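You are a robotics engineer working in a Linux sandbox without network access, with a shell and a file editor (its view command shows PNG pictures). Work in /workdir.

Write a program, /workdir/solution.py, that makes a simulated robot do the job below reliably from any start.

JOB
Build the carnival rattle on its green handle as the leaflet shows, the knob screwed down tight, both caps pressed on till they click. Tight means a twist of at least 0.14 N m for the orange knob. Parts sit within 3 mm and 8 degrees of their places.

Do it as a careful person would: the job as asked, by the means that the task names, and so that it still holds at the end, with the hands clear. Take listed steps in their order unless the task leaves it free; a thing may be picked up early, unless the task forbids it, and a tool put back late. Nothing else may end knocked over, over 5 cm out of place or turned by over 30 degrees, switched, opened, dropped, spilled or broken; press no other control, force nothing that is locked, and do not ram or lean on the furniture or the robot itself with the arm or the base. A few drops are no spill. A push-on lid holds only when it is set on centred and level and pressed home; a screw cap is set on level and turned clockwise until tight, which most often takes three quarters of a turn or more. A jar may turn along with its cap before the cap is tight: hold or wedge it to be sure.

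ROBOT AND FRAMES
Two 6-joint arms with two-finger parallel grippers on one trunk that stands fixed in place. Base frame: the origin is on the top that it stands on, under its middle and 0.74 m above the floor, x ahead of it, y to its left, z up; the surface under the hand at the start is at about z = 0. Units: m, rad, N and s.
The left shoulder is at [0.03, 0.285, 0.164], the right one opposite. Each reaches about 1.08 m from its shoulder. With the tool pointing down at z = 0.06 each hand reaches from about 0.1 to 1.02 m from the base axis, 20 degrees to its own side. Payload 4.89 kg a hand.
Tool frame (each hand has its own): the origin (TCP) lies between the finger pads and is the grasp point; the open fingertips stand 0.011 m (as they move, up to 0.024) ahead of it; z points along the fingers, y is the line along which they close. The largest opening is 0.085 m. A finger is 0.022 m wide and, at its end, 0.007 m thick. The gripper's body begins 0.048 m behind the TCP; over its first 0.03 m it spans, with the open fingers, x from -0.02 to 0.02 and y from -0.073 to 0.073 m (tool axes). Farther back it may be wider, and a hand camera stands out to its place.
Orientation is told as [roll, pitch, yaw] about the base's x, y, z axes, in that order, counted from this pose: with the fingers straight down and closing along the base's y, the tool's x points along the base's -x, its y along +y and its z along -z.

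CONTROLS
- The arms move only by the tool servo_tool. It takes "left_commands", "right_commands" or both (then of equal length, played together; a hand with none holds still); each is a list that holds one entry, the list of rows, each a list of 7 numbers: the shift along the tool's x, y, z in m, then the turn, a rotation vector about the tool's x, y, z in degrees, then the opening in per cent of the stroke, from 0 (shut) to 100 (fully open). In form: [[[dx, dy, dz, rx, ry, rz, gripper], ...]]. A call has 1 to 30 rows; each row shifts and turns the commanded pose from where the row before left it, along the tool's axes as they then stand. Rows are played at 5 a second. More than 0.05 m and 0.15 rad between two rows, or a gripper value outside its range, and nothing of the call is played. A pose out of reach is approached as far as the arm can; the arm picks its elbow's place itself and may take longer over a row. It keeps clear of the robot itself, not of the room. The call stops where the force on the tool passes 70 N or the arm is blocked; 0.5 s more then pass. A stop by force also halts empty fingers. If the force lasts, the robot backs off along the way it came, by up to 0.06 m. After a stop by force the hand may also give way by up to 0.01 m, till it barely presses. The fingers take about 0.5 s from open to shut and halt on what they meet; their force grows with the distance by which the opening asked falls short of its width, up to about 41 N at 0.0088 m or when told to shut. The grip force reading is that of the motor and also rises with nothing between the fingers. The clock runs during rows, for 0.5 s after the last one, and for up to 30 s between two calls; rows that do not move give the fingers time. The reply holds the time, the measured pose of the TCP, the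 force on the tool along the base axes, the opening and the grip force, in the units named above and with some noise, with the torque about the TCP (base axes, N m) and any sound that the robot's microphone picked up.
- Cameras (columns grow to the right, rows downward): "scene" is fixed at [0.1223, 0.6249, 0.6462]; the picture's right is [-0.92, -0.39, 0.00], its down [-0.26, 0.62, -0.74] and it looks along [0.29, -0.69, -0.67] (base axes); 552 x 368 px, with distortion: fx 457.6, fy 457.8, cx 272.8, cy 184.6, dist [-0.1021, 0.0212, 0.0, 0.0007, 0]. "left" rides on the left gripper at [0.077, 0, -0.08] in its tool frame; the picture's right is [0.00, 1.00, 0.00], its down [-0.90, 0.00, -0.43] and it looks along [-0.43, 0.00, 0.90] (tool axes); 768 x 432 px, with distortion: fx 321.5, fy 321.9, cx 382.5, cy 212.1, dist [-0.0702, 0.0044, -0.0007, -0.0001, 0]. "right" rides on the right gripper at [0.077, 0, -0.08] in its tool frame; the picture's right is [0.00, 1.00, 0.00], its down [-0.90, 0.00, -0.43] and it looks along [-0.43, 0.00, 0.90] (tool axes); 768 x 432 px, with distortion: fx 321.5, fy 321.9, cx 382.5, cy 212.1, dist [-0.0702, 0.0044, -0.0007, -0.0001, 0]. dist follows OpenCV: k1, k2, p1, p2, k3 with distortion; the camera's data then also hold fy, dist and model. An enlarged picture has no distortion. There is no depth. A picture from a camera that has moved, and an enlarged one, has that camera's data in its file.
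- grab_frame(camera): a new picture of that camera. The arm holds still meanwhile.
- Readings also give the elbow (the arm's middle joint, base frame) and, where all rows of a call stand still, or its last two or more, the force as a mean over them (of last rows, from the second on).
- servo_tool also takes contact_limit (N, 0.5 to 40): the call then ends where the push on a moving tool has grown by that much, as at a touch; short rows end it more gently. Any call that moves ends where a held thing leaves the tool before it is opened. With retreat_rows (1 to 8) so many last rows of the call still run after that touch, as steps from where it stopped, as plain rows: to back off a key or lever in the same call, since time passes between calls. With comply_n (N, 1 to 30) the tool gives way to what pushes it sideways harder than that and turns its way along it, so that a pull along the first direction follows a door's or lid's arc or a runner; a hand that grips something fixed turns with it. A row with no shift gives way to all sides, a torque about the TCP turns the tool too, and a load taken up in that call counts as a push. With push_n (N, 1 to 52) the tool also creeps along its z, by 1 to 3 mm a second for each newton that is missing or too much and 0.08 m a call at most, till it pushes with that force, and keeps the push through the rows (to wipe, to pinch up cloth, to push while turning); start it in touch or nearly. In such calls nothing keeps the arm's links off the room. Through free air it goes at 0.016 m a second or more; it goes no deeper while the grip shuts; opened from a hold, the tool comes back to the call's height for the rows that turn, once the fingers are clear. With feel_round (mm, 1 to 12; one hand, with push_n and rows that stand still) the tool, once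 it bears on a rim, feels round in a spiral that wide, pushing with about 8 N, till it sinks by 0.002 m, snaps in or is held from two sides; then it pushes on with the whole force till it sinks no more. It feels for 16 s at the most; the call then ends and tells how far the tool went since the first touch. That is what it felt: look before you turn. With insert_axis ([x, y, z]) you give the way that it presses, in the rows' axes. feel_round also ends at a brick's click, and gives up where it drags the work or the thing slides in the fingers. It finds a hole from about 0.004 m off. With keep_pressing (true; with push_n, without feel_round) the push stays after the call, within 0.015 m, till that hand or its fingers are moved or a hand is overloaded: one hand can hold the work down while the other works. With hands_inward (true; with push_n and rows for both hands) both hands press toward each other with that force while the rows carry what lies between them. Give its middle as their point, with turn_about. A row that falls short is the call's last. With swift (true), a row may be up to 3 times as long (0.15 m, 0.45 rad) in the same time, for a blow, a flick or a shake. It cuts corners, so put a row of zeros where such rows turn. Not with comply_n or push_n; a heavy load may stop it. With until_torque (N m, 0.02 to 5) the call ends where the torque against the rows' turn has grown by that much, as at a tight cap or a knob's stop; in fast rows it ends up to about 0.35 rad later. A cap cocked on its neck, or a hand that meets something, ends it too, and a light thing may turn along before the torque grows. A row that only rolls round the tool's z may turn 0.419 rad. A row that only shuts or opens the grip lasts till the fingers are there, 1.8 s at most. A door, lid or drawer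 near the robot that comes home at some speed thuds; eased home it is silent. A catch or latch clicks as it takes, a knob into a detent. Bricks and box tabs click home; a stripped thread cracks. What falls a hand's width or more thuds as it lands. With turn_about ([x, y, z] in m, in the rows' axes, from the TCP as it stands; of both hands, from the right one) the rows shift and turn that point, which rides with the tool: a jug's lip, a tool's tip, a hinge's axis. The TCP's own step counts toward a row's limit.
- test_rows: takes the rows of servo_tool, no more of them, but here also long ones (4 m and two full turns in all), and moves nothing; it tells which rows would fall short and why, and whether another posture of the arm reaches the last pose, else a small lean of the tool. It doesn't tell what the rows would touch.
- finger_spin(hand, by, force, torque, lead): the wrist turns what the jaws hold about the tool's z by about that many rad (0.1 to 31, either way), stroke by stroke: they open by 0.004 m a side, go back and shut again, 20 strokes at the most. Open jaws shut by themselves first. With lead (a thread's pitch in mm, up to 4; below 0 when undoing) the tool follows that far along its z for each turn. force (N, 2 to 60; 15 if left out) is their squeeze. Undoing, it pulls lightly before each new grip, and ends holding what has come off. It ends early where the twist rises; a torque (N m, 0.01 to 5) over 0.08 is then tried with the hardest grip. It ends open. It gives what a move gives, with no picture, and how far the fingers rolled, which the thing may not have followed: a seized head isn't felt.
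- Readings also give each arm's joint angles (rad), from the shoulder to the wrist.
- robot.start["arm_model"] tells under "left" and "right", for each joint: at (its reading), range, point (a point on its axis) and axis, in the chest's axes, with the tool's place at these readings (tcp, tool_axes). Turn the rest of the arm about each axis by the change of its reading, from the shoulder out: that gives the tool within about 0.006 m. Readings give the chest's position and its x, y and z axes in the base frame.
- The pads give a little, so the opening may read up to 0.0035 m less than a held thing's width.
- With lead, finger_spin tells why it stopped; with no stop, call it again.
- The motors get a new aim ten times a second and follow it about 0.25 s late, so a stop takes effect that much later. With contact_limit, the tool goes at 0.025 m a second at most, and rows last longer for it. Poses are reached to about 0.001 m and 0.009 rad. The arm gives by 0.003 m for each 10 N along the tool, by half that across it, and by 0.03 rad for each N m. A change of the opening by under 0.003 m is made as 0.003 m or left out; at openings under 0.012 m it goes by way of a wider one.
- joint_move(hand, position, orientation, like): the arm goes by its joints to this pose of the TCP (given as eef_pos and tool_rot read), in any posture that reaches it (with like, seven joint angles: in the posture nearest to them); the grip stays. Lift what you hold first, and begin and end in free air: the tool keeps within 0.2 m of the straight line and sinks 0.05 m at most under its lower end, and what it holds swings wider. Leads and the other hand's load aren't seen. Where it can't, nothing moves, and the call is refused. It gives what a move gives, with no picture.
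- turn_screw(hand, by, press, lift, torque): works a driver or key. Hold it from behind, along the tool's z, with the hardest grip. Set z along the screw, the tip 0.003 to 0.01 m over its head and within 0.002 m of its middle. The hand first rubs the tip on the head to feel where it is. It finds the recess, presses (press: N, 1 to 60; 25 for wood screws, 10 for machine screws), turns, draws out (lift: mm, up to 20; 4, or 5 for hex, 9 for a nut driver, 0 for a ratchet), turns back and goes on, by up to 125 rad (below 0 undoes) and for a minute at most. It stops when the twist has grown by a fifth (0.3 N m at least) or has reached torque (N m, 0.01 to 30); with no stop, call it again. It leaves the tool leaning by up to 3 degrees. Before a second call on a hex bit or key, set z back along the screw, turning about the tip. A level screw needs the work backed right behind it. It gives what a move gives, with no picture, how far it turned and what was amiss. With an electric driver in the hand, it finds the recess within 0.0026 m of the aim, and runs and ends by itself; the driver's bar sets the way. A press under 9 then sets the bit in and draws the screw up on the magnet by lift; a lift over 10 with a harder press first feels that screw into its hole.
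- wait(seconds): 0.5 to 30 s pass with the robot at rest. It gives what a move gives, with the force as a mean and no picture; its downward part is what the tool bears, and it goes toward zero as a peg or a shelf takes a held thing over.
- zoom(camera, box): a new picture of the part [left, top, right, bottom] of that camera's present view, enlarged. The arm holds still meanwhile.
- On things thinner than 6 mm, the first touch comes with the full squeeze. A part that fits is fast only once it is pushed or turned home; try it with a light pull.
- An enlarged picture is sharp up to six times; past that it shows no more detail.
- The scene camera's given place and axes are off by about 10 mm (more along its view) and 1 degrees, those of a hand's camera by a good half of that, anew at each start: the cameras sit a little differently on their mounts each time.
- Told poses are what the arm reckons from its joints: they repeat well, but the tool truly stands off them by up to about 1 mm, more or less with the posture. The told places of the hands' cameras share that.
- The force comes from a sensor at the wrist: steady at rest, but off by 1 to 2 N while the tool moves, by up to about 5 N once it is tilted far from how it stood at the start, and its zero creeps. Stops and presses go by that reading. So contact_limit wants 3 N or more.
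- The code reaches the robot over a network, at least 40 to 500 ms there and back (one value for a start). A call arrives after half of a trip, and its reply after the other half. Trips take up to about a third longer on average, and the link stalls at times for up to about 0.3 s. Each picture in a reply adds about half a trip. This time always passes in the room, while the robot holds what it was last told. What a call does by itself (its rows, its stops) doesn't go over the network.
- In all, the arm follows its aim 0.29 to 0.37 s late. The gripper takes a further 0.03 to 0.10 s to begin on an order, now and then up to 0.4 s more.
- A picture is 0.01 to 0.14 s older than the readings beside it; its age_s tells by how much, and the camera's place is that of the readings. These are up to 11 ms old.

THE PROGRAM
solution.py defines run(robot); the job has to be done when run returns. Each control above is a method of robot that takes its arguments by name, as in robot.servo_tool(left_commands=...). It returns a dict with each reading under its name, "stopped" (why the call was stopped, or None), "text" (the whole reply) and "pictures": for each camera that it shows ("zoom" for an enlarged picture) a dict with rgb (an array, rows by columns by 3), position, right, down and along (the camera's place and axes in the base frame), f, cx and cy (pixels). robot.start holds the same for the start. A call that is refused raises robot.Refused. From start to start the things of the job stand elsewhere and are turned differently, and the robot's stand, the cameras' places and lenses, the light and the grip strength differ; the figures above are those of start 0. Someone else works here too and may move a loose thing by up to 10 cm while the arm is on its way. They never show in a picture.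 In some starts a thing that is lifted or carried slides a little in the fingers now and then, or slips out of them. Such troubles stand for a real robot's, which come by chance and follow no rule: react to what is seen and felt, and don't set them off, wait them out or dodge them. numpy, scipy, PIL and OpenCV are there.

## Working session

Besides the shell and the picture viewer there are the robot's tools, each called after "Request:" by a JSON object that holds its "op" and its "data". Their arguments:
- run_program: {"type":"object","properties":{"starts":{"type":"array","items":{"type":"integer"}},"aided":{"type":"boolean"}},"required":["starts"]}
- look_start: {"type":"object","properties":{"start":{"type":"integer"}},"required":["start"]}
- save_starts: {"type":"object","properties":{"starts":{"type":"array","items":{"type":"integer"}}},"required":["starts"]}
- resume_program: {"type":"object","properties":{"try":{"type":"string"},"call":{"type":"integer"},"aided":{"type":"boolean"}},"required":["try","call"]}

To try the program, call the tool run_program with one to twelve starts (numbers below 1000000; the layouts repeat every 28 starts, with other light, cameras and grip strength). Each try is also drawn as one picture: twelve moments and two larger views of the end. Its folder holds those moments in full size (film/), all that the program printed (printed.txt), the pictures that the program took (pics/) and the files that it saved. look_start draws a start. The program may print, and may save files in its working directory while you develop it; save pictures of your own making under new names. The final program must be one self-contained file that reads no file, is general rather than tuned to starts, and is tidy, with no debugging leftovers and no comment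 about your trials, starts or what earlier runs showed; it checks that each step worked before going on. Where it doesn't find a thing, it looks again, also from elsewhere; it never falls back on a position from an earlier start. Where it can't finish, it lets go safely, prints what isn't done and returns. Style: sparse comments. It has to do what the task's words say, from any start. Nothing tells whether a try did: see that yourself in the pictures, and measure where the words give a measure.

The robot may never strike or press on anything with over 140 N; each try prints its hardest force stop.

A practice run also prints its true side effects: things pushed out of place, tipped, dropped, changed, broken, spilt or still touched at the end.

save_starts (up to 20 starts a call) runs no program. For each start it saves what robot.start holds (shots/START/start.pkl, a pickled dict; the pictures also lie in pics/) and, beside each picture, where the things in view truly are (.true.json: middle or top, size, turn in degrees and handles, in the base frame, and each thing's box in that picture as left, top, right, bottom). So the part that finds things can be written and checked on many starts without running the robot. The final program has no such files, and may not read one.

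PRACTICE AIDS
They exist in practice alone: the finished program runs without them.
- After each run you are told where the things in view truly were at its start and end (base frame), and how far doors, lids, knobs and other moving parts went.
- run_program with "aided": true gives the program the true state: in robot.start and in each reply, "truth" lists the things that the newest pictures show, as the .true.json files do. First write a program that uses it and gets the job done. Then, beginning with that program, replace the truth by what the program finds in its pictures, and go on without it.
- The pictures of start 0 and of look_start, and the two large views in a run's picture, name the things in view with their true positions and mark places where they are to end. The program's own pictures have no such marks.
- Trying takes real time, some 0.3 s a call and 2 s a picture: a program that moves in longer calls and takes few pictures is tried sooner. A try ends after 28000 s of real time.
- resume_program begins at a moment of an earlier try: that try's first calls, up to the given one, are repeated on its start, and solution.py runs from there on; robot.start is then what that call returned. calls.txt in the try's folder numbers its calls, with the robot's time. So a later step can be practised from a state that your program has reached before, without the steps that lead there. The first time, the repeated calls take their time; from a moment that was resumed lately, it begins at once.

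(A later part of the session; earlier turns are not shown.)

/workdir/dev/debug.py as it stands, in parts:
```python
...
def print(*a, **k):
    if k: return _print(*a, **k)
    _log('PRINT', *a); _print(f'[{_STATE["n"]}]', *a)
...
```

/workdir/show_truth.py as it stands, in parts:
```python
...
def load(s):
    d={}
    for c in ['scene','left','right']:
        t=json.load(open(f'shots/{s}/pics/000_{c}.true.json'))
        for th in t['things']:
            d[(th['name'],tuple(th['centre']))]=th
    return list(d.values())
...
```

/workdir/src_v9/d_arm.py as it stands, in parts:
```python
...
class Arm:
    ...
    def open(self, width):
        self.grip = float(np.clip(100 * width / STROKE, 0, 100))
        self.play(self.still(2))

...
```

Request:
{"op": "run_program", "data": {"starts": [1025,1026,1027,1028,1029,1030,1031,1032,1033,1034,1035,1036]}}

```text
start 1025: the program ran to its end; ended at 739 s after 334 calls; force stops 0; side effects: none; picture: runs/055_start1025/film.png
truly, at the start (base frame, m): blue side plate middle [0.418, 0.172, 0.04], turned -90.0 degrees; yellow cog middle [0.288, -0.151, 0.023], turned -138.0 degrees; purple slotted block middle [0.341, 0.27, 0.023], turned 26.0 degrees; thin wooden tongue middle [0.418, -0.02, 0.026], turned -90.0 degrees; red checked side plate middle [0.418, -0.208, 0.022], turned -90.0 degrees; white washer middle [0.348, -0.155, 0.021], turned -90.0 degrees; orange knob middle [0.268, -0.229, 0.02], turned -79.0 degrees; pink cap middle [0.332, -0.007, 0.017], turned -7.0 degrees; pink cap middle [0.369, -0.055, 0.017], turned 61.0 degrees; rattle leaflet middle [0.616, -0.085, 0.133], turned -88.0 degrees; teal painting t-shirt middle [0.57, -0.514, 0.036], its own corners (two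 of the hem, then the upper outer ends) [[0.649, -0.51, 0.005], [0.577, -0.518, 0.005], [0.521, -0.416, 0.005], [0.625, -0.591, 0.005]], the middle of its top edge [0.486, -0.491, 0.009], 20% lying open; rattle handle middle [0.288, 0.035, 0.082], turned -90.0 degrees; shirt basket middle [0.573, -0.505, 0.045], turned 90.0 degrees; rattle work board middle [0.343, -0.02, 0.05], turned -90.0 degrees
truly, at the end (base frame, m): blue side plate middle [0.288, -0.023, 0.117], turned -89.0 degrees; yellow cog middle [0.288, 0.035, 0.114], turned 178.0 degrees; purple slotted block middle [0.289, -0.083, 0.114], turned -89.0 degrees; thin wooden tongue middle [0.289, -0.035, 0.113], turned -89.0 degrees; red checked side plate middle [0.288, -0.023, 0.129], turned -89.0 degrees; white washer middle [0.288, 0.035, 0.134], turned -43.0 degrees; orange knob middle [0.288, 0.035, 0.147], turned -89.0 degrees; pink cap middle [0.279, -0.085, 0.139], turned -34.0 degrees; pink cap middle [0.3, -0.085, 0.139], turned -49.0 degrees; folded teal t-shirt middle [0.313, -0.555, 0.031], turned -89.0 degrees; folded teal t-shirt middle [0.323, -0.551, 0.01], turned -91.0 degrees; teal painting t-shirt middle [0.57, -0.514, 0.036], its own corners (two of the hem, then the upper outer ends) [[0.649, -0.51, 0.005], [0.577, -0.518, 0.005], [0.521, -0.416, 0.005], [0.625, -0.591, 0.005]], the middle of its top edge [0.486, -0.491, 0.009], 20% lying open; red tape gun middle [0.187, -0.786, 0.029], turned 10.0 degrees; shirt basket middle [0.573, -0.505, 0.045], turned 90.0 degrees

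start 1026: the program ran to its end; ended at 789 s after 339 calls; force stops 0; side effects: none; picture: runs/055_start1026/film.png
truly, at the start (base frame, m): blue side plate middle [0.368, 0.122, 0.04], turned -90.0 degrees; yellow cog middle [0.223, 0.064, 0.023], turned -62.0 degrees; purple slotted block middle [0.31, 0.223, 0.023], turned -157.0 degrees; thin wooden tongue middle [0.368, -0.07, 0.026], turned -90.0 degrees; red checked side plate middle [0.368, -0.258, 0.022], turned -90.0 degrees; white washer middle [0.298, -0.205, 0.021], turned -90.0 degrees; orange knob middle [0.235, -0.215, 0.02], turned 135.0 degrees; rattle leaflet middle [0.578, -0.084, 0.133], turned -89.0 degrees; teal painting t-shirt middle [0.52, -0.564, 0.036], its own corners (two of the hem, then the upper outer ends) [[0.599, -0.56, 0.005], [0.527, -0.568, 0.005], [0.471, -0.466, 0.005], [0.575, -0.641, 0.005]], the middle of its top edge [0.436, -0.541, 0.009], 20% lying open; shirt basket middle [0.523, -0.555, 0.045], turned 90.0 degrees
truly, at the end (base frame, m): blue side plate middle [0.239, -0.074, 0.117], turned -90.0 degrees; yellow cog middle [0.238, -0.015, 0.114], turned -91.0 degrees; purple slotted block middle [0.239, -0.133, 0.114], turned -90.0 degrees; thin wooden tongue middle [0.239, -0.087, 0.113], turned -90.0 degrees; red checked side plate middle [0.239, -0.074, 0.129], turned -89.0 degrees; white washer middle [0.238, -0.016, 0.134], turned -44.0 degrees; orange knob middle [0.238, -0.015, 0.147], turned 90.0 degrees; pink cap middle [0.249, -0.135, 0.139], turned -106.0 degrees; pink cap middle [0.228, -0.135, 0.139], turned 20.0 degrees; teal painting t-shirt middle [0.52, -0.564, 0.036], its own corners (two of the hem, then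 the upper outer ends) [[0.599, -0.56, 0.005], [0.527, -0.568, 0.005], [0.471, -0.466, 0.005], [0.575, -0.641, 0.005]], the middle of its top edge [0.436, -0.541, 0.009], 20% lying open; shirt basket middle [0.523, -0.555, 0.045], turned 90.0 degrees; folded teal t-shirt middle [0.263, -0.605, 0.031], turned -89.0 degrees; folded teal t-shirt middle [0.273, -0.601, 0.01], turned -91.0 degrees

start 1027: the program ran to its end; ended at 724 s after 322 calls; force stops 0; side effects: none; picture: runs/055_start1027/film.png
truly, at the start (base frame, m): blue side plate middle [0.368, 0.122, 0.04], turned -90.0 degrees; yellow cog middle [0.317, -0.013, 0.023], turned -28.0 degrees; purple slotted block middle [0.253, 0.147, 0.023], turned 28.0 degrees; thin wooden tongue middle [0.368, -0.07, 0.026], turned -90.0 degrees; red checked side plate middle [0.368, -0.258, 0.022], turned -90.0 degrees; white washer middle [0.298, -0.205, 0.021], turned -90.0 degrees; orange knob middle [0.32, -0.1, 0.02], turned 168.0 degrees; pink cap middle [0.218, 0.086, 0.017], turned -130.0 degrees; pink cap middle [0.274, -0.138, 0.017], turned 37.0 degrees; rattle leaflet middle [0.57, 0.02, 0.133], turned -89.0 degrees; teal painting t-shirt middle [0.52, -0.564, 0.036], its own corners (two of the hem, then the upper outer ends) [[0.599, -0.56, 0.005], [0.527, -0.568, 0.005], [0.471, -0.466, 0.005], [0.575, -0.641, 0.005]], the middle of its top edge [0.436, -0.541, 0.009], 20% lying open; shirt basket middle [0.523, -0.555, 0.045], turned 90.0 degrees; rattle handle middle [0.238, -0.015, 0.082], turned -90.0 degrees; rattle work board middle [0.293, -0.07, 0.05], turned -90.0 degrees; folded teal t-shirt middle [0.263, -0.605, 0.031], turned -89.0 degrees
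truly, at the end (base frame, m): blue side plate middle [0.239, -0.074, 0.117], turned -90.0 degrees; yellow cog middle [0.238, -0.015, 0.114], turned -90.0 degrees; purple slotted block middle [0.239, -0.133, 0.114], turned -90.0 degrees; thin wooden tongue middle [0.239, -0.085, 0.113], turned -90.0 degrees; red checked side plate middle [0.239, -0.073, 0.129], turned -89.0 degrees; white washer middle [0.238, -0.015, 0.134], turned -44.0 degrees; orange knob middle [0.238, -0.015, 0.147], turned 60.0 degrees; pink cap middle [0.25, -0.135, 0.139], turned -100.0 degrees; pink cap middle [0.229, -0.135, 0.139], turned 142.0 degrees; teal painting t-shirt middle [0.52, -0.564, 0.036], its own corners (two of the hem, then the upper outer ends) [[0.599, -0.56, 0.005], [0.527, -0.568, 0.005], [0.471, -0.466, 0.005], [0.575, -0.641, 0.005]], the middle of its top edge [0.436, -0.541, 0.009], 20% lying open; shirt basket middle [0.523, -0.555, 0.045], turned 90.0 degrees; folded teal t-shirt middle [0.263, -0.605, 0.031], turned -89.0 degrees; folded teal t-shirt middle [0.273, -0.601, 0.01], turned -91.0 degrees

start 1028: the program ran to its end; ended at 736 s after 334 calls; force stops 0; side effects: none; picture: runs/055_start1028/film.png
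truly, at the start (base frame, m): blue side plate middle [0.318, 0.122, 0.04], turned -90.0 degrees; yellow cog middle [0.251, 0.013, 0.023], turned 26.0 degrees; purple slotted block middle [0.178, 0.185, 0.023], turned -157.0 degrees; thin wooden tongue middle [0.318, -0.07, 0.026], turned -90.0 degrees; red checked side plate middle [0.318, -0.258, 0.022], turned -90.0 degrees; white washer middle [0.248, -0.205, 0.021], turned -90.0 degrees; orange knob middle [0.261, -0.081, 0.02], turned -137.0 degrees; rattle leaflet middle [0.514, -0.001, 0.133], turned -87.0 degrees; teal painting t-shirt middle [0.47, -0.564, 0.036], its own corners (two of the hem, then the upper outer ends) [[0.549, -0.56, 0.005], [0.477, -0.568, 0.005], [0.421, -0.466, 0.005], [0.525, -0.641, 0.005]], the middle of its top edge [0.386, -0.541, 0.009], 20% lying open; shirt basket middle [0.473, -0.555, 0.045], turned 90.0 degrees
truly, at the end (base frame, m): blue side plate middle [0.189, -0.072, 0.117], turned -90.0 degrees; yellow cog middle [0.189, -0.015, 0.114], turned 91.0 degrees; purple slotted block middle [0.189, -0.132, 0.114], turned -90.0 degrees; thin wooden tongue middle [0.189, -0.085, 0.113], turned -90.0 degrees; red checked side plate middle [0.189, -0.072, 0.129], turned -90.0 degrees; white washer middle [0.188, -0.014, 0.134], turned -46.0 degrees; orange knob middle [0.189, -0.015, 0.147], turned 121.0 degrees; pink cap middle [0.179, -0.134, 0.139], turned -77.0 degrees; pink cap middle [0.2, -0.134, 0.139], turned -83.0 degrees; teal painting t-shirt middle [0.47, -0.564, 0.036], its own corners (two of the hem, then the upper outer ends) [[0.549, -0.56, 0.005], [0.477, -0.568, 0.005], [0.421, -0.466, 0.005], [0.525, -0.641, 0.005]], the middle of its top edge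 [0.386, -0.541, 0.009], 20% lying open; shirt basket middle [0.473, -0.555, 0.045], turned 90.0 degrees; folded teal t-shirt middle [0.213, -0.605, 0.031], turned -89.0 degrees; folded teal t-shirt middle [0.223, -0.601, 0.01], turned -91.0 degrees

start 1029: the program ran to its end; ended at 817 s after 376 calls; force stops 0; side effects: none; picture: runs/055_start1029/film.png
truly, at the start (base frame, m): blue side plate middle [0.418, 0.172, 0.04], turned -90.0 degrees; yellow cog middle [0.357, 0.006, 0.023], turned -115.0 degrees; purple slotted block middle [0.353, 0.227, 0.023], turned -104.0 degrees; thin wooden tongue middle [0.418, -0.02, 0.026], turned -90.0 degrees; red checked side plate middle [0.418, -0.208, 0.022], turned -90.0 degrees; white washer middle [0.348, -0.155, 0.021], turned -90.0 degrees; orange knob middle [0.35, -0.091, 0.02], turned 96.0 degrees; pink cap middle [0.341, -0.049, 0.017], turned -48.0 degrees; pink cap middle [0.266, -0.023, 0.017], turned 162.0 degrees; rattle leaflet middle [0.627, -0.071, 0.133], turned -89.0 degrees; rattle work board middle [0.343, -0.02, 0.05], turned -90.0 degrees
truly, at the end (base frame, m): blue side plate middle [0.289, -0.023, 0.117], turned -90.0 degrees; yellow cog middle [0.288, 0.035, 0.114], turned 179.0 degrees; purple slotted block middle [0.289, -0.083, 0.114], turned -90.0 degrees; thin wooden tongue middle [0.288, -0.035, 0.113], turned -90.0 degrees; red checked side plate middle [0.289, -0.023, 0.129], turned -90.0 degrees; white washer middle [0.288, 0.035, 0.134], turned -45.0 degrees; orange knob middle [0.288, 0.035, 0.147], turned -1.0 degrees; pink cap middle [0.3, -0.085, 0.139], turned -68.0 degrees; pink cap middle [0.279, -0.085, 0.139], turned 161.0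 degrees; folded teal t-shirt middle [0.313, -0.555, 0.031], turned -89.0 degrees; folded teal t-shirt middle [0.323, -0.551, 0.01], turned -91.0 degrees; teal painting t-shirt middle [0.57, -0.514, 0.036], its own corners (two of the hem, then the upper outer ends) [[0.649, -0.51, 0.005], [0.577, -0.518, 0.005], [0.521, -0.416, 0.005], [0.625, -0.591, 0.005]], the middle of its top edge [0.486, -0.491, 0.009], 20% lying open; red tape gun middle [0.187, -0.786, 0.029], turned 10.0 degrees; shirt basket middle [0.573, -0.505, 0.045], turned 90.0 degrees

start 1030: the program ran to its end; ended at 744 s after 349 calls; force stops 0; side effects: none; picture: runs/055_start1030/film.png
truly, at the start (base frame, m): blue side plate middle [0.368, 0.122, 0.04], turned -90.0 degrees; yellow cog middle [0.276, -0.258, 0.023], turned 124.0 degrees; purple slotted block middle [0.233, 0.23, 0.023], turned -64.0 degrees; thin wooden tongue middle [0.368, -0.07, 0.026], turned -90.0 degrees; red checked side plate middle [0.368, -0.258, 0.022], turned -90.0 degrees; white washer middle [0.298, -0.205, 0.021], turned -90.0 degrees; orange knob middle [0.299, -0.145, 0.02], turned -40.0 degrees; pink cap middle [0.338, -0.101, 0.017], turned -19.0 degrees; rattle leaflet middle [0.551, -0.08, 0.133], turned -94.0 degrees; teal painting t-shirt middle [0.52, -0.564, 0.036], its own corners (two of the hem, then the upper outer ends) [[0.599, -0.56, 0.005], [0.527, -0.568, 0.005], [0.471, -0.466, 0.005], [0.575, -0.641, 0.005]], the middle of its top edge [0.436, -0.541, 0.009], 20% lying open; shirt basket middle [0.523, -0.555, 0.045], turned 90.0 degrees; rattle handle middle [0.238, -0.015, 0.082], turned -90.0 degrees
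truly, at the end (base frame, m): blue side plate middle [0.239, -0.074, 0.117], turned -90.0 degrees; yellow cog middle [0.239, -0.015, 0.114], turned 179.0 degrees; purple slotted block middle [0.239, -0.134, 0.114], turned -90.0 degrees; thin wooden tongue middle [0.239, -0.086, 0.113], turned -90.0 degrees; red checked side plate middle [0.239, -0.074, 0.129], turned -89.0 degrees; white washer middle [0.239, -0.016, 0.134], turned -44.0 degrees; orange knob middle [0.238, -0.015, 0.147], turned -120.0 degrees; pink cap middle [0.25, -0.135, 0.139], turned -154.0 degrees; pink cap middle [0.229, -0.136, 0.139], turned -139.0 degrees; teal painting t-shirt middle [0.52, -0.564, 0.036], its own corners (two of the hem, then the upper outer ends) [[0.599, -0.56, 0.005], [0.527, -0.568, 0.005], [0.471, -0.466, 0.005], [0.575, -0.641, 0.005]], the middle of its top edge [0.436, -0.541, 0.009], 20% lying open; folded teal t-shirt middle [0.263, -0.605, 0.031], turned -89.0 degrees; shirt basket middle [0.523, -0.555, 0.045], turned 90.0 degrees; folded teal t-shirt middle [0.273, -0.601, 0.01], turned -91.0 degrees
Trying again: the second cap is no longer where it was

start 1031: the program ran to its end; ended at 742 s after 329 calls; force stops 0; side effects: none; picture: runs/055_start1031/film.png
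truly, at the start (base frame, m): blue side plate middle [0.418, 0.272, 0.04], turned -90.0 degrees; yellow cog middle [0.261, -0.043, 0.023], turned -53.0 degrees; purple slotted block middle [0.266, 0.307, 0.023], turned -11.0 degrees; thin wooden tongue middle [0.418, 0.08, 0.026], turned -90.0 degrees; red checked side plate middle [0.418, -0.108, 0.022], turned -90.0 degrees; white washer middle [0.348, -0.055, 0.021], turned -90.0 degrees; orange knob middle [0.336, 0.052, 0.02], turned 125.0 degrees; pink cap middle [0.256, 0.044, 0.017], turned -91.0 degrees; pink cap middle [0.348, -0.119, 0.017], turned -52.0 degrees; rattle leaflet middle [0.626, 0.161, 0.133], turned -92.0 degrees; rattle work board middle [0.343, 0.08, 0.05], turned -90.0 degrees; rattle handle middle [0.288, 0.135, 0.082], turned -90.0 degrees
truly, at the end (base frame, m): blue side plate middle [0.289, 0.078, 0.117], turned -90.0 degrees; yellow cog middle [0.288, 0.135, 0.114], turned -1.0 degrees; purple slotted block middle [0.289, 0.018, 0.114], turned -90.0 degrees; thin wooden tongue middle [0.289, 0.066, 0.113], turned -90.0 degrees; red checked side plate middle [0.288, 0.077, 0.129], turned -90.0 degrees; white washer middle [0.288, 0.135, 0.134], turned -38.0 degrees; orange knob middle [0.288, 0.135, 0.147], turned -122.0 degrees; pink cap middle [0.299, 0.016, 0.139], turned -109.0 degrees; pink cap middle [0.278, 0.016, 0.139], turned -104.0 degrees; red tape gun middle [0.187, -0.686, 0.029], turned 10.0 degrees; carton leaflet middle [0.527, -0.97, 0.133], turned -90.0 degrees; folded teal t-shirt middle [0.313, -0.455, 0.031], turned -89.0 degrees; brown carton left top flap middle [0.278, -0.86, 0.008], turned to 0.0 degrees (shut 90.0, open 0.0); folded teal t-shirt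 middle [0.323, -0.451, 0.01], turned -91.0 degrees
truly, parts that move: brown carton left top flap turns from 90 (shut) to 0 (open) degrees: 0 at the start, 0 to 0 on the way, 0 at the end

start 1032: the program ran to its end; ended at 891 s after 365 calls; force stops 0; side effects: none; picture: runs/055_start1032/film.png
truly, at the start (base frame, m): blue side plate middle [0.368, 0.072, 0.04], turned -90.0 degrees; yellow cog middle [0.311, -0.056, 0.023], turned 4.0 degrees; purple slotted block middle [0.217, 0.123, 0.023], turned -154.0 degrees; thin wooden tongue middle [0.368, -0.12, 0.026], turned -90.0 degrees; red checked side plate middle [0.368, -0.308, 0.022], turned -90.0 degrees; white washer middle [0.298, -0.255, 0.021], turned -90.0 degrees; orange knob middle [0.334, -0.164, 0.02], turned -155.0 degrees; pink cap middle [0.226, -0.206, 0.017], turned 155.0 degrees; rattle leaflet middle [0.559, -0.036, 0.133], turned -84.0 degrees; teal painting t-shirt middle [0.52, -0.614, 0.036], its own corners (two of the hem, then the upper outer ends) [[0.599, -0.61, 0.005], [0.527, -0.618, 0.005], [0.471, -0.516, 0.005], [0.575, -0.691, 0.005]], the middle of its top edge [0.436, -0.591, 0.009], 20% lying open; shirt basket middle [0.523, -0.605, 0.045], turned 90.0 degrees; rattle handle middle [0.238, -0.065, 0.082], turned -90.0 degrees; folded teal t-shirt middle [0.263, -0.655, 0.031], turned -89.0 degrees
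truly, at the end (base frame, m): blue side plate middle [0.239, -0.123, 0.117], turned -90.0 degrees; yellow cog middle [0.238, -0.065, 0.114], turned -1.0 degrees; purple slotted block middle [0.239, -0.183, 0.114], turned -89.0 degrees; thin wooden tongue middle [0.239, -0.136, 0.113], turned -89.0 degrees; red checked side plate middle [0.239, -0.123, 0.129], turned -90.0 degrees; white washer middle [0.238, -0.065, 0.134], turned -45.0 degrees; orange knob middle [0.238, -0.065, 0.147], turned 120.0 degrees; pink cap middle [0.249, -0.185, 0.139], turned 4.0 degrees; pink cap middle [0.228, -0.185, 0.139], turned 141.0 degrees; teal painting t-shirt middle [0.52, -0.614, 0.036], its own corners (two of the hem, then the upper outer ends) [[0.599, -0.61, 0.005], [0.527, -0.618, 0.005], [0.471, -0.516, 0.005], [0.575, -0.691, 0.005]], the middle of its top edge [0.436, -0.591, 0.009], 20% lying open; shirt basket middle [0.523, -0.605, 0.045], turned 90.0 degrees; folded teal t-shirt middle [0.263, -0.655, 0.031], turned -89.0 degrees; folded teal t-shirt middle [0.273, -0.651, 0.01], turned -91.0 degrees

start 1033: the program ran to its end; ended at 729 s after 341 calls; force stops 0; side effects: none; picture: runs/055_start1033/film.png
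truly, at the start (base frame, m): blue side plate middle [0.368, 0.072, 0.04], turned -90.0 degrees; yellow cog middle [0.258, 0.017, 0.023], turned -113.0 degrees; purple slotted block middle [0.281, 0.197, 0.019], turned -126.0 degrees; thin wooden tongue middle [0.368, -0.12, 0.026], turned -90.0 degrees; red checked side plate middle [0.368, -0.308, 0.022], turned -90.0 degrees; white washer middle [0.298, -0.255, 0.021], turned -90.0 degrees; orange knob middle [0.325, -0.134, 0.02], turned -170.0 degrees; pink cap middle [0.204, -0.272, 0.017], turned 14.0 degrees; rattle leaflet middle [0.554, -0.116, 0.133], turned -87.0 degrees; teal painting t-shirt middle [0.52, -0.614, 0.036], its own corners (two of the hem, then the upper outer ends) [[0.599, -0.61, 0.005], [0.527, -0.618, 0.005], [0.471, -0.516, 0.005], [0.575, -0.691, 0.005]], the middle of its top edge [0.436, -0.591, 0.009], 20% lying open; shirt basket middle [0.523, -0.605, 0.045], turned 90.0 degrees
truly, at the end (base frame, m): blue side plate middle [0.239, -0.123, 0.117], turned -90.0 degrees; yellow cog middle [0.238, -0.065, 0.114], turned -89.0 degrees; purple slotted block middle [0.239, -0.183, 0.114], turned -90.0 degrees; thin wooden tongue middle [0.239, -0.136, 0.113], turned -90.0 degrees; red checked side plate middle [0.239, -0.123, 0.129], turned -89.0 degrees; white washer middle [0.238, -0.065, 0.134], turned -135.0 degrees; orange knob middle [0.238, -0.065, 0.147], turned 60.0 degrees; pink cap middle [0.25, -0.185, 0.139], turned -162.0 degrees; pink cap middle [0.229, -0.185, 0.139], turned 21.0 degrees; teal painting t-shirt middle [0.52, -0.614, 0.036], its own corners (two of the hem, then the upper outer ends) [[0.599, -0.61, 0.005], [0.527, -0.618, 0.005], [0.471,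 -0.516, 0.005], [0.575, -0.691, 0.005]], the middle of its top edge [0.436, -0.591, 0.009], 20% lying open; shirt basket middle [0.523, -0.605, 0.045], turned 90.0 degrees; folded teal t-shirt middle [0.263, -0.655, 0.031], turned -89.0 degrees; folded teal t-shirt middle [0.273, -0.651, 0.01], turned -91.0 degrees

start 1034: the program ran to its end; ended at 668 s after 314 calls; force stops 0; side effects: none; picture: runs/055_start1034/film.png
truly, at the start (base frame, m): blue side plate middle [0.368, 0.122, 0.04], turned -90.0 degrees; yellow cog middle [0.324, 0.01, 0.023], turned 179.0 degrees; purple slotted block middle [0.279, 0.198, 0.023], turned -25.0 degrees; thin wooden tongue middle [0.368, -0.07, 0.026], turned -90.0 degrees; red checked side plate middle [0.368, -0.258, 0.022], turned -90.0 degrees; white washer middle [0.298, -0.205, 0.021], turned -90.0 degrees; orange knob middle [0.334, -0.139, 0.02], turned -173.0 degrees; pink cap middle [0.295, -0.133, 0.017], turned -4.0 degrees; pink cap middle [0.345, -0.081, 0.017], turned 48.0 degrees; teal painting t-shirt middle [0.52, -0.564, 0.036], its own corners (two of the hem, then the upper outer ends) [[0.599, -0.56, 0.005], [0.527, -0.568, 0.005], [0.471, -0.466, 0.005], [0.575, -0.641, 0.005]], the middle of its top edge [0.436, -0.541, 0.009], 20% lying open; shirt basket middle [0.523, -0.555, 0.045], turned 90.0 degrees; rattle leaflet middle [0.574, -0.066, 0.133], turned -89.0 degrees
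truly, at the end (base frame, m): blue side plate middle [0.239, -0.072, 0.117], turned -90.0 degrees; yellow cog middle [0.238, -0.015, 0.114], turned 90.0 degrees; purple slotted block middle [0.239, -0.132, 0.114], turned -90.0 degrees; thin wooden tongue middle [0.239, -0.085, 0.113], turned 90.0 degrees; red checked side plate middle [0.239, -0.073, 0.129], turned -89.0 degrees; white washer middle [0.238, -0.015, 0.134], turned -44.0 degrees; orange knob middle [0.238, -0.014, 0.147], turned 150.0 degrees; pink cap middle [0.249, -0.134, 0.139], turned -154.0 degrees; pink cap middle [0.228, -0.134, 0.139], turned -14.0 degrees; teal painting t-shirt middle [0.52, -0.564, 0.036], its own corners (two of the hem, then the upper outer ends) [[0.599, -0.56, 0.005], [0.527, -0.568, 0.005], [0.471, -0.466, 0.005], [0.575, -0.641, 0.005]], the middle of its top edge [0.436, -0.541, 0.009], 20% lying open; shirt basket middle [0.523, -0.555, 0.045], turned 90.0 degrees; folded teal t-shirt middle [0.263, -0.605, 0.031], turned -89.0 degrees; folded teal t-shirt middle [0.273, -0.601, 0.01], turned -91.0 degrees

start 1035: the program ran to its end; ended at 693 s after 332 calls; force stops 0; side effects: none; picture: runs/055_start1035/film.png
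truly, at the start (base frame, m): blue side plate middle [0.418, 0.172, 0.04], turned -90.0 degrees; yellow cog middle [0.268, -0.129, 0.023], turned -132.0 degrees; purple slotted block middle [0.252, 0.138, 0.023], turned 15.0 degrees; thin wooden tongue middle [0.418, -0.02, 0.026], turned -90.0 degrees; red checked side plate middle [0.418, -0.208, 0.022], turned -90.0 degrees; white washer middle [0.348, -0.155, 0.021], turned -90.0 degrees; orange knob middle [0.335, -0.062, 0.02], turned 151.0 degrees; pink cap middle [0.269, -0.027, 0.017], turned -35.0 degrees; pink cap middle [0.265, -0.196, 0.017], turned 2.0 degrees; rattle leaflet middle [0.613, -0.011, 0.133], turned -84.0 degrees; teal painting t-shirt middle [0.57, -0.514, 0.036], its own corners (two of the hem, then the upper outer ends) [[0.649, -0.509, 0.005], [0.577, -0.518, 0.005], [0.521, -0.416, 0.005], [0.625, -0.591, 0.005]], the middle of its top edge [0.486, -0.491, 0.009], 20% lying open; shirt basket middle [0.573, -0.505, 0.045], turned 90.0 degrees; rattle handle middle [0.288, 0.035, 0.082], turned -90.0 degrees; rattle work board middle [0.343, -0.02, 0.05], turned -90.0 degrees; folded teal t-shirt middle [0.313, -0.555, 0.031], turned -89.0 degrees; folded teal t-shirt middle [0.323, -0.551, 0.01], turned -91.0 degrees
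truly, at the end (base frame, m): blue side plate middle [0.288, -0.023, 0.117], turned -90.0 degrees; yellow cog middle [0.288, 0.035, 0.114], turned -179.0 degrees; purple slotted block middle [0.289, -0.083, 0.114], turned -89.0 degrees; thin wooden tongue middle [0.289, -0.035, 0.113], turned -90.0 degrees; red checked side plate middle [0.288, -0.023, 0.129], turned -89.0 degrees; white washer middle [0.288, 0.035, 0.134], turned -48.0 degrees; orange knob middle [0.288, 0.035, 0.147], turned 31.0 degrees; pink cap middle [0.278, -0.084, 0.139], turned 36.0 degrees; pink cap middle [0.299, -0.084, 0.139], turned -28.0 degrees; folded teal t-shirt middle [0.313, -0.555, 0.031], turned -89.0 degrees; folded teal t-shirt middle [0.323, -0.551, 0.01], turned -91.0 degrees; teal painting t-shirt middle [0.57, -0.514, 0.036], its own corners (two of the hem, then the upper outer ends) [[0.649, -0.509, 0.005], [0.577, -0.518, 0.005], [0.521, -0.416, 0.005], [0.625, -0.591, 0.005]], the middle of its top edge [0.486, -0.491, 0.009], 20% lying open; red tape gun middle [0.187, -0.786, 0.029], turned 10.0 degrees; shirt basket middle [0.573, -0.505, 0.045], turned 90.0 degrees

start 1036: the program ran to its end; ended at 664 s after 314 calls; force stops 0; side effects: none; picture: runs/055_start1036/film.png
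truly, at the start (base frame, m): blue side plate middle [0.368, 0.122, 0.04], turned -90.0 degrees; yellow cog middle [0.288, -0.091, 0.023], turned -177.0 degrees; purple slotted block middle [0.269, 0.228, 0.023], turned -84.0 degrees; thin wooden tongue middle [0.368, -0.07, 0.026], turned -90.0 degrees; red checked side plate middle [0.368, -0.258, 0.022], turned -90.0 degrees; white washer middle [0.298, -0.205, 0.021], turned -90.0 degrees; orange knob middle [0.319, -0.248, 0.02], turned 16.0 degrees; pink cap middle [0.347, 0.002, 0.017], turned 171.0 degrees; rattle leaflet middle [0.549, 0.009, 0.133], turned -92.0 degrees; rattle work board middle [0.293, -0.07, 0.05], turned -90.0 degrees
truly, at the end (base frame, m): blue side plate middle [0.239, -0.072, 0.117], turned -90.0 degrees; yellow cog middle [0.238, -0.015, 0.114], turned -89.0 degrees; purple slotted block middle [0.239, -0.132, 0.114], turned -90.0 degrees; thin wooden tongue middle [0.24, -0.085, 0.113], turned -90.0 degrees; red checked side plate middle [0.239, -0.073, 0.129], turned -90.0 degrees; white washer middle [0.238, -0.015, 0.134], turned -135.0 degrees; orange knob middle [0.238, -0.014, 0.147], turned 0.0 degrees; pink cap middle [0.25, -0.134, 0.139], turned -132.0 degrees; pink cap middle [0.229, -0.134, 0.139], turned 41.0 degrees; teal painting t-shirt middle [0.52, -0.564, 0.036], its own corners (two of the hem, then the upper outer ends) [[0.599, -0.56, 0.005], [0.527, -0.568, 0.005], [0.471, -0.466, 0.005], [0.575, -0.641, 0.005]], the middle of its top edge [0.436, -0.541, 0.009], 20% lying open; shirt basket middle [0.523, -0.555, 0.045], turned 90.0 degrees; folded teal t-shirt middle [0.263, -0.605, 0.031], turned -89.0 degrees; folded teal t-shirt middle [0.273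, -0.601, 0.01], turned -91.0 degrees
```

```bash
cd /workdir; cmp solution.py dev/final_v9.py && echo same; ls runs/055_start1030; head -5 runs/055_start1030/calls.txt | cut -c1-250; for s in $(seq 1025 1036); do d=runs/055_start$s; echo "$s printed: $(cat $d/printed.txt 2>/dev/null | tr '\n' '|')  spins: $(grep -c finger_spin $d/calls.txt) snaps: $(grep -ci snap $d/calls.txt) thud: $(grep -ci thud $d/calls.txt)"; done; grep -h -i "finger_spin" runs/055_start1030/calls.txt | cut -c1-300
```

```text
same
calls.txt
film
film.png
pics
printed.txt
solution.py
1 3.9 s servo_tool
2 6.7 s servo_tool
3 6.8 s grab_frame
4 9.2 s servo_tool
5 11.0 s servo_tool
1025 printed:   spins: 2 snaps: 0 thud: 0
1026 printed:   spins: 2 snaps: 0 thud: 0
1027 printed:   spins: 2 snaps: 0 thud: 0
1028 printed:   spins: 2 snaps: 0 thud: 0
1029 printed:   spins: 2 snaps: 0 thud: 0
1030 printed: Trying again: the second cap is no longer where it was|  spins: 2 snaps: 0 thud: 0
1031 printed:   spins: 2 snaps: 0 thud: 0
1032 printed:   spins: 2 snaps: 0 thud: 0
1033 printed:   spins: 2 snaps: 0 thud: 0
1034 printed:   spins: 2 snaps: 0 thud: 0
1035 printed:   spins: 2 snaps: 0 thud: 0
1036 printed:   spins: 2 snaps: 0 thud: 0
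269 565.3 s finger_spin
270 586.0 s finger_spin
```

View /workdir/runs/055_start1034/film.png

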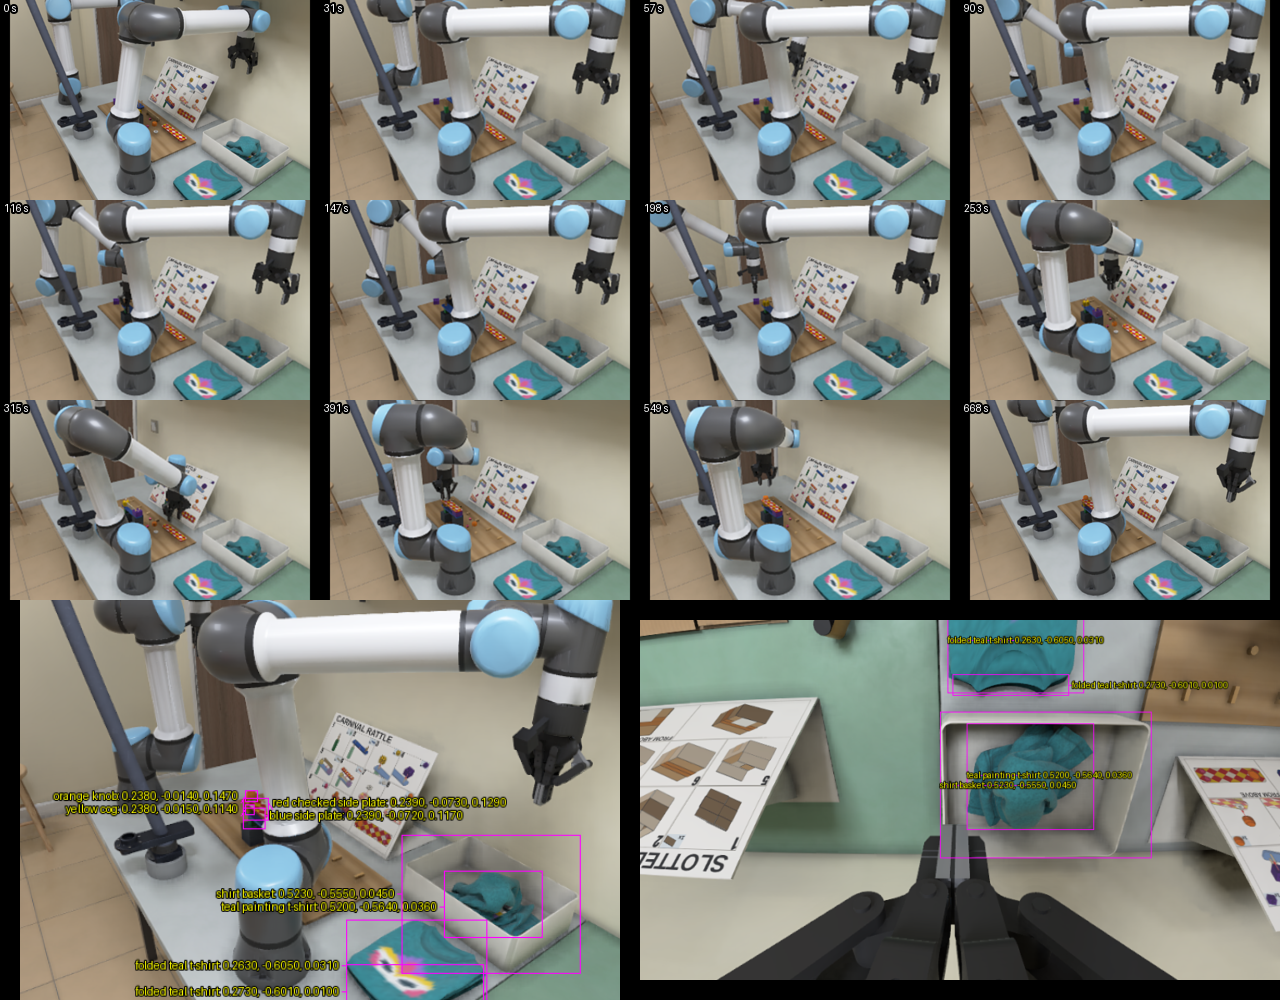

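```bash
cd /workdir; cat src/b_models.py | sed -n 1,125p; ls runs/055_start1034/pics | head -80 | tr '\n' ' '
```

```text
# ---------------------------------------------------------------- the kit
# Rig frame: the origin lies on the table under the handle, x runs to the post, y to the leaflet.

BOARD_TOP = 11 * MM
BOARD, BOARD_CORE = (Shape(box(600, 250, (55, 55), -20, top, edges=False)) for top in (11, 9))
HOLDERS = Shape(*[box(10, 20, (55 + x, 130), 11, 23, edges=False) for x in (-42, 42)],
                *[box(10, 30, (mid + x, 130), 11, 19, edges=False) for mid in (-137, 243) for x in (-60, 60)],
                box(14, 14, (190, 60), 11, 19, edges=False))
POST = Shape(box(28, 48, (118, 0), 11, 96, tint='grey', step=2),
             *[box(28, 4.3, (118, y), 96, 100, tint='grey', step=2) for y in (-21.85, 21.85)])
STAND = Shape(box(48, 48, (0, 0), 11, 61, tint='grey', step=2))
RIG = Shape(*STAND.solids, *POST.solids)
HANDLE = Shape(Solid(rect(20, 20, r=4.5), [16, 96], edges=False),
               Solid(circle(12.1, n=16), [96, 100, (102, 0.83)]),
               Solid(rect(8, 8), [102, 124.5, (126, 0.76)]),
               Solid(circle(7.7, n=16), [126, 136, (137.6, 0.79)], step=0.5),
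               Solid(circle(6.1, n=16), [137.6, 146.5, (148, 0.66)], step=0.5))

PLATE = rect(160, 38, r=8)
PINS = [(62, 10.5), (62, -10.5)]
PIN_TIPS = Shape(*[Solid(circle(6.05, at, n=24), [27, 37.2, (39.2, 0.73)]) for at in PINS])
DIAMONDS = [((80 / 3 * (i + a - 3), s * 9.5, 3), (80 / 3 * (i - 2.5), s * 19 * b, 3))
            for i in range(6) for s in (1, -1) for a in (0, 1) for b in (0, 1)]
TOOTH = np.array([(12.35, -2.1, 0), (18.95, -1.35, 0), (18.95, 1.35, 0), (12.35, 2.1, 0)])
TEETH = np.vstack([apply(turned(UP, 22.5 + 45 * k), TOOTH)[:, :2] for k in range(8)])
SLOTTED = [(18, 19), (-18, 19), (-18, 1.75), (10, 1.75), (10, -1.75), (-18, -1.75), (-18, -19), (18, -19)]
FLIP = turned(X, 180)


class Grip:
    """Two opposite faces of a part: their distance, middle and half sizes, and how far the fingertips go past."""

    def __init__(self, turn, width, middle, half, depth, cost=0.0):
        self.frame = pose(np.multiply(middle, MM)) @ turn @ pose(R=DOWN)
        self.width, self.depth, self.cost = width * MM, depth * MM, cost
        self.face = np.array([(a * half[0], 0, b * half[1]) for a, b in product(np.linspace(-1, 1, 7), repeat=2)]) * MM


class Thing:
    def __init__(self, shape):
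        self.shape, self.T, self.seat = shape, None, pose()


class Part(Thing):
    """A loose part. Its seat and its holder (home) are in the rig frame; it goes on from the height entry and may
    be let go up to proud over its seat. Sides are the other ways in which it can lie."""

    def __init__(self, name, colour, shape, grips, seat, entry, sides, proud=1.5, turns=1, flips=False, home=None):
        super().__init__(shape)
        self.name, self.colour, self.grips, self.sides = name, colour, grips, sides
        self.seat, self.entry, self.proud = pose(np.multiply(seat, MM)), entry * MM, proud * MM
        self.turns, self.flips = turns, flips
        self.alike = [turned(UP, 360 * k / turns) @ F for k in range(turns) for F in [pose(), FLIP][:1 + flips]]
        self.home = home and pose(np.multiply(home, MM))
        self.radius = np.linalg.norm(shape.points[:, :2], axis=1).max()
        self.long = self.radius > 0.04
        self.blind_hole = turns >= 12 and not flips
        self.fell, self.misses = None, 0
        self.placed = self.clicked = self.done = False

    def bottom(self, T):
        return apply(T, self.shape.points)[:, 2].min()

    def tilt(self, T):
        return np.arccos(np.clip(abs(T[2, 2]) if self.flips else T[2, 2], -1, 1))


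def kit():
    """The parts in the leaflet's order."""
    def around(step, start, width, z, half, depth):
        return [Grip(turned(UP, a), width, (0, 0, z), half, depth) for a in range(start, 360, step)]

    def along(places, width, half, depth, turn=pose()):
        return [Grip(turn @ turned(UP, a), width, (s * x, 0, 0), (9, half), depth, cost)
                for a, s in ((0, 1), (180, -1)) for x, cost in places]

    on_edge = [turned(X, 90), turned(X, -90)]
    plate_grips = (along([(0, 0), (15, 0.15), (-15, 0.15), (35, 1), (-35, 1), (55, 1.5), (-55, 1.5)], 38, 3, 6.5)
                   + along([(x, 0) for x in (35, -35, -55)], 6, 19, 0, on_edge[0]))
    tongue_grips = (along([(-13, 0), (0, 1), (13, 1.5), (-30, 1.5), (30, 2), (46, 2.5), (-46, 2.5)], 3, 11, 5)
                    + along([(x, 0) for x in (25, -25, 46, -46)], 22, 1.5, 4, on_edge[0]))
    cap = Shape(Solid(circle(13.1, n=48), [(-6, 0.94), -5, 3.5, (6, 0.61)], 'pink', step=0.6, lines=ring(6.2, -6)))
    return [
        Part('blue plate', 'blue',
             Shape(Solid(PLATE, [-3, 3], 'blue', [circle(12.5, (-58, 0))], step=2),
                   *[Solid(circle(6.05, at, n=24), [3, 37.2, (39.2, 0.73)]) for at in PINS]),
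             plate_grips, (58, 0, 99), 148, [turned(Y, -14.3) @ FLIP, turned(X, 99), turned(X, -99)] + on_edge,
             home=(-137, 130, 22)),
        Part('cog', 'yellow', Shape(Solid(TEETH, [-12, 12], 'yellow', [rect(8.5, 8.5)])),
             around(45, 0, 36, 0, (7, 12), 6), (0, 0, 114), 148, [on_edge[0], on_edge[0] @ turned(UP, 45)],
             turns=4, flips=True),
        Part('block', 'purple',
             Shape(Solid(SLOTTED, [-12, 12], 'purple', [circle(6.6, (2, y)) for _, y in PINS])),
             around(180, 0, 38, 0, (10, 10), 6) + around(180, 90, 36, 0, (10, 10), 6),
             (118, 0, 114), 138, [on_edge[0], turned(Y, 90), turned(Y, -90)], flips=True),
        Part('tongue', None, Shape(box(113.2, 3, (0, 0), -11, 11, step=1.5, least=24)),
             tongue_grips, (70.3, 0, 113), 126, on_edge[:1], proud=9, turns=2, flips=True, home=(55, 130, 26)),
        Part('checked plate', 'red',
             Shape(Solid(PLATE, [-3, 3], None, [circle(8.3, (-58, 0))] + [circle(6.7, at) for at in PINS],
                         step=2, lines=DIAMONDS)),
             plate_grips, (58, 0, 129), 148, [FLIP] + on_edge, proud=2, home=(243, 130, 22)),
        Part('washer', None, Shape(Solid(circle(22, n=48), [-2, 2], 'grey', [circle(8.5)])),
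             around(15, 0, 22, 0, (0, 2), 2), (0, 0, 134), 148, on_edge[:1],
             proud=2.5, turns=24, flips=True, home=(190, 60, 21)),
        Part('knob', 'orange',
             Shape(Solid(circle(28.1, n=12), [(-9, 0.89), -7.5, 5, (9, 0.783)], 'orange', lines=ring(6.4, -9))),
             around(30, 15, 27, -1.2, (3.5, 6.2), 4.8), (0, 0, 146.7), 148, [FLIP, on_edge[0] @ turned(UP, 15)],
             proud=4.5, turns=12),
        *[Part(name, 'pink', cap, around(15, 0, 13, -0.6, (0, 4.1), 2.9), (120, y, 140.2), 138, [FLIP, on_edge[0]],
               turns=24) for name, y in (('first cap', 10.5), ('second cap', -10.5))]]


# ---------------------------------------------------------------- the hand

STROKE = 0.0852


def tip(width):
    """How far the fingertips stand ahead of the TCP at an opening."""
    return np.sqrt(0.0572 ** 2 - (width / 2 - 0.0055) ** 2) - 0.0329


def hand_boxes(opening_mm):
000_left.json 000_left.png 000_right.json 000_right.png 000_scene.json 000_scene.png 004_right.json 004_right.png 007_zoom.json 007_zoom.png 010_zoom.json 010_zoom.png 012_zoom.json 012_zoom.png 015_zoom.json 015_zoom.png 017_zoom.json 017_zoom.png 023_zoom.json 023_zoom.png 025_zoom.json 025_zoom.png 028_zoom.json 028_zoom.png 030_zoom.json 030_zoom.png 033_zoom.json 033_zoom.png 035_left.json 035_left.png 036_zoom.json 036_zoom.png 037_zoom.json 037_zoom.png 039_zoom.json 039_zoom.png 040_zoom.json 040_zoom.png 041_zoom.json 041_zoom.png 042_zoom.json 042_zoom.png 043_zoom.json 043_zoom.png 044_zoom.json 044_zoom.png 045_zoom.json 045_zoom.png 052_zoom.json 052_zoom.png 062_zoom.json 062_zoom.png 066_zoom.json 066_zoom.png 067_zoom.json 067_zoom.png 085_zoom.json 085_zoom.png 087_zoom.json 087_zoom.png 094_zoom.json 094_zoom.png 105_zoom.json 105_zoom.png 106_zoom.json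 106_zoom.png 124_zoom.json 124_zoom.png 126_zoom.json 126_zoom.png 132_zoom.json 132_zoom.png 142_zoom.json 142_zoom.png 143_zoom.json 143_zoom.png 155_zoom.json 155_zoom.png 157_zoom.json 157_zoom.png 
```

```bash
cd /workdir; ls runs/055_start1034/pics/*.png | wc -l; ls runs/055_start1034/pics/*.png | tail -40 | xargs -n1 basename | tr '\n' ' '; cat dev/mont.py; ls pics | head -30; ls /tmp/*.png | head -40; python3 - <<'E'
import json,glob
f=glob.glob('/workdir/shots/*/pics/*scene.true.json')[:1] or glob.glob('/workdir/shots/*/*scene.true.json')[:1]
print(f)
d=json.load(open(f[0]))
for t in (d if isinstance(d,list) else d.get('things',d)):
    if 'tongue' in str(t) or 'block' in str(t): print(t)
E
```

```text
73
124_zoom.png 126_zoom.png 132_zoom.png 142_zoom.png 143_zoom.png 155_zoom.png 157_zoom.png 164_zoom.png 175_zoom.png 179_zoom.png 180_zoom.png 191_zoom.png 193_zoom.png 199_zoom.png 209_zoom.png 212_zoom.png 213_zoom.png 223_zoom.png 225_zoom.png 230_zoom.png 240_zoom.png 241_zoom.png 252_zoom.png 254_zoom.png 260_zoom.png 269_zoom.png 270_zoom.png 278_zoom.png 280_zoom.png 283_zoom.png 298_zoom.png 308_zoom.png 309_zoom.png 316_zoom.png 318_zoom.png 329_zoom.png 338_zoom.png 339_zoom.png 349_zoom.png 351_zoom.png import sys
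from PIL import Image, ImageDraw
def mont(files,out='/tmp/m.png',cols=2,rot=0,scale=1,label=True):
    ims=[Image.open(f).convert('RGB') for f in files]
    if rot: ims=[i.rotate(rot,expand=True) for i in ims]
    if scale!=1: ims=[i.resize((int(i.width*scale),int(i.height*scale)),Image.LANCZOS) for i in ims]
    W=max(i.width for i in ims);H=max(i.height for i in ims)
    rows=(len(ims)+cols-1)//cols
    im=Image.new('RGB',(W*cols,H*rows))
    for k,i in enumerate(ims):
        if label: ImageDraw.Draw(i).text((3,3),'/'.join(files[k].split('/')[-3::2]),fill=(255,255,0))
        im.paste(i,((k%cols)*W,(k//cols)*H))
    im.save(out)
if __name__=='__main__':
    import argparse
    a=argparse.ArgumentParser();a.add_argument('f',nargs='+');a.add_argument('-c',type=int,default=2);a.add_argument('-r',type=int,default=0);a.add_argument('-s',type=float,default=1);a.add_argument('-o',default='/tmp/m.png')
    a=a.parse_args();mont(a.f,a.o,a.c,a.r,a.s)
/tmp/m.png
/tmp/m2.png
['/workdir/shots/3/pics/000_scene.true.json']
{'name': 'purple slotted block', 'centre': [0.348, 0.183, 0.023], 'size': [0.036, 0.038, 0.024], 'yaw': 108.0, 'tilt': 0, 'foot_top_z': [0.011, 0.035], 'box': [207, 305, 228, 327]}
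{'name': 'thin wooden tongue', 'centre': [0.418, -0.07, 0.026], 'size': [0.113, 0.003, 0.022], 'yaw': -90.0, 'tilt': 0, 'foot_top_z': [0.015, 0.038], 'box': [244, 209, 270, 242]}
```

```bash
cd /workdir; d=runs/055_start1034/pics; python3 dev/mont.py $d/164_zoom.png $d/175_zoom.png $d/179_zoom.png $d/180_zoom.png $d/191_zoom.png $d/193_zoom.png $d/199_zoom.png $d/349_zoom.png $d/351_zoom.png -c 3 -s 0.62
```

```text
(no output)
```

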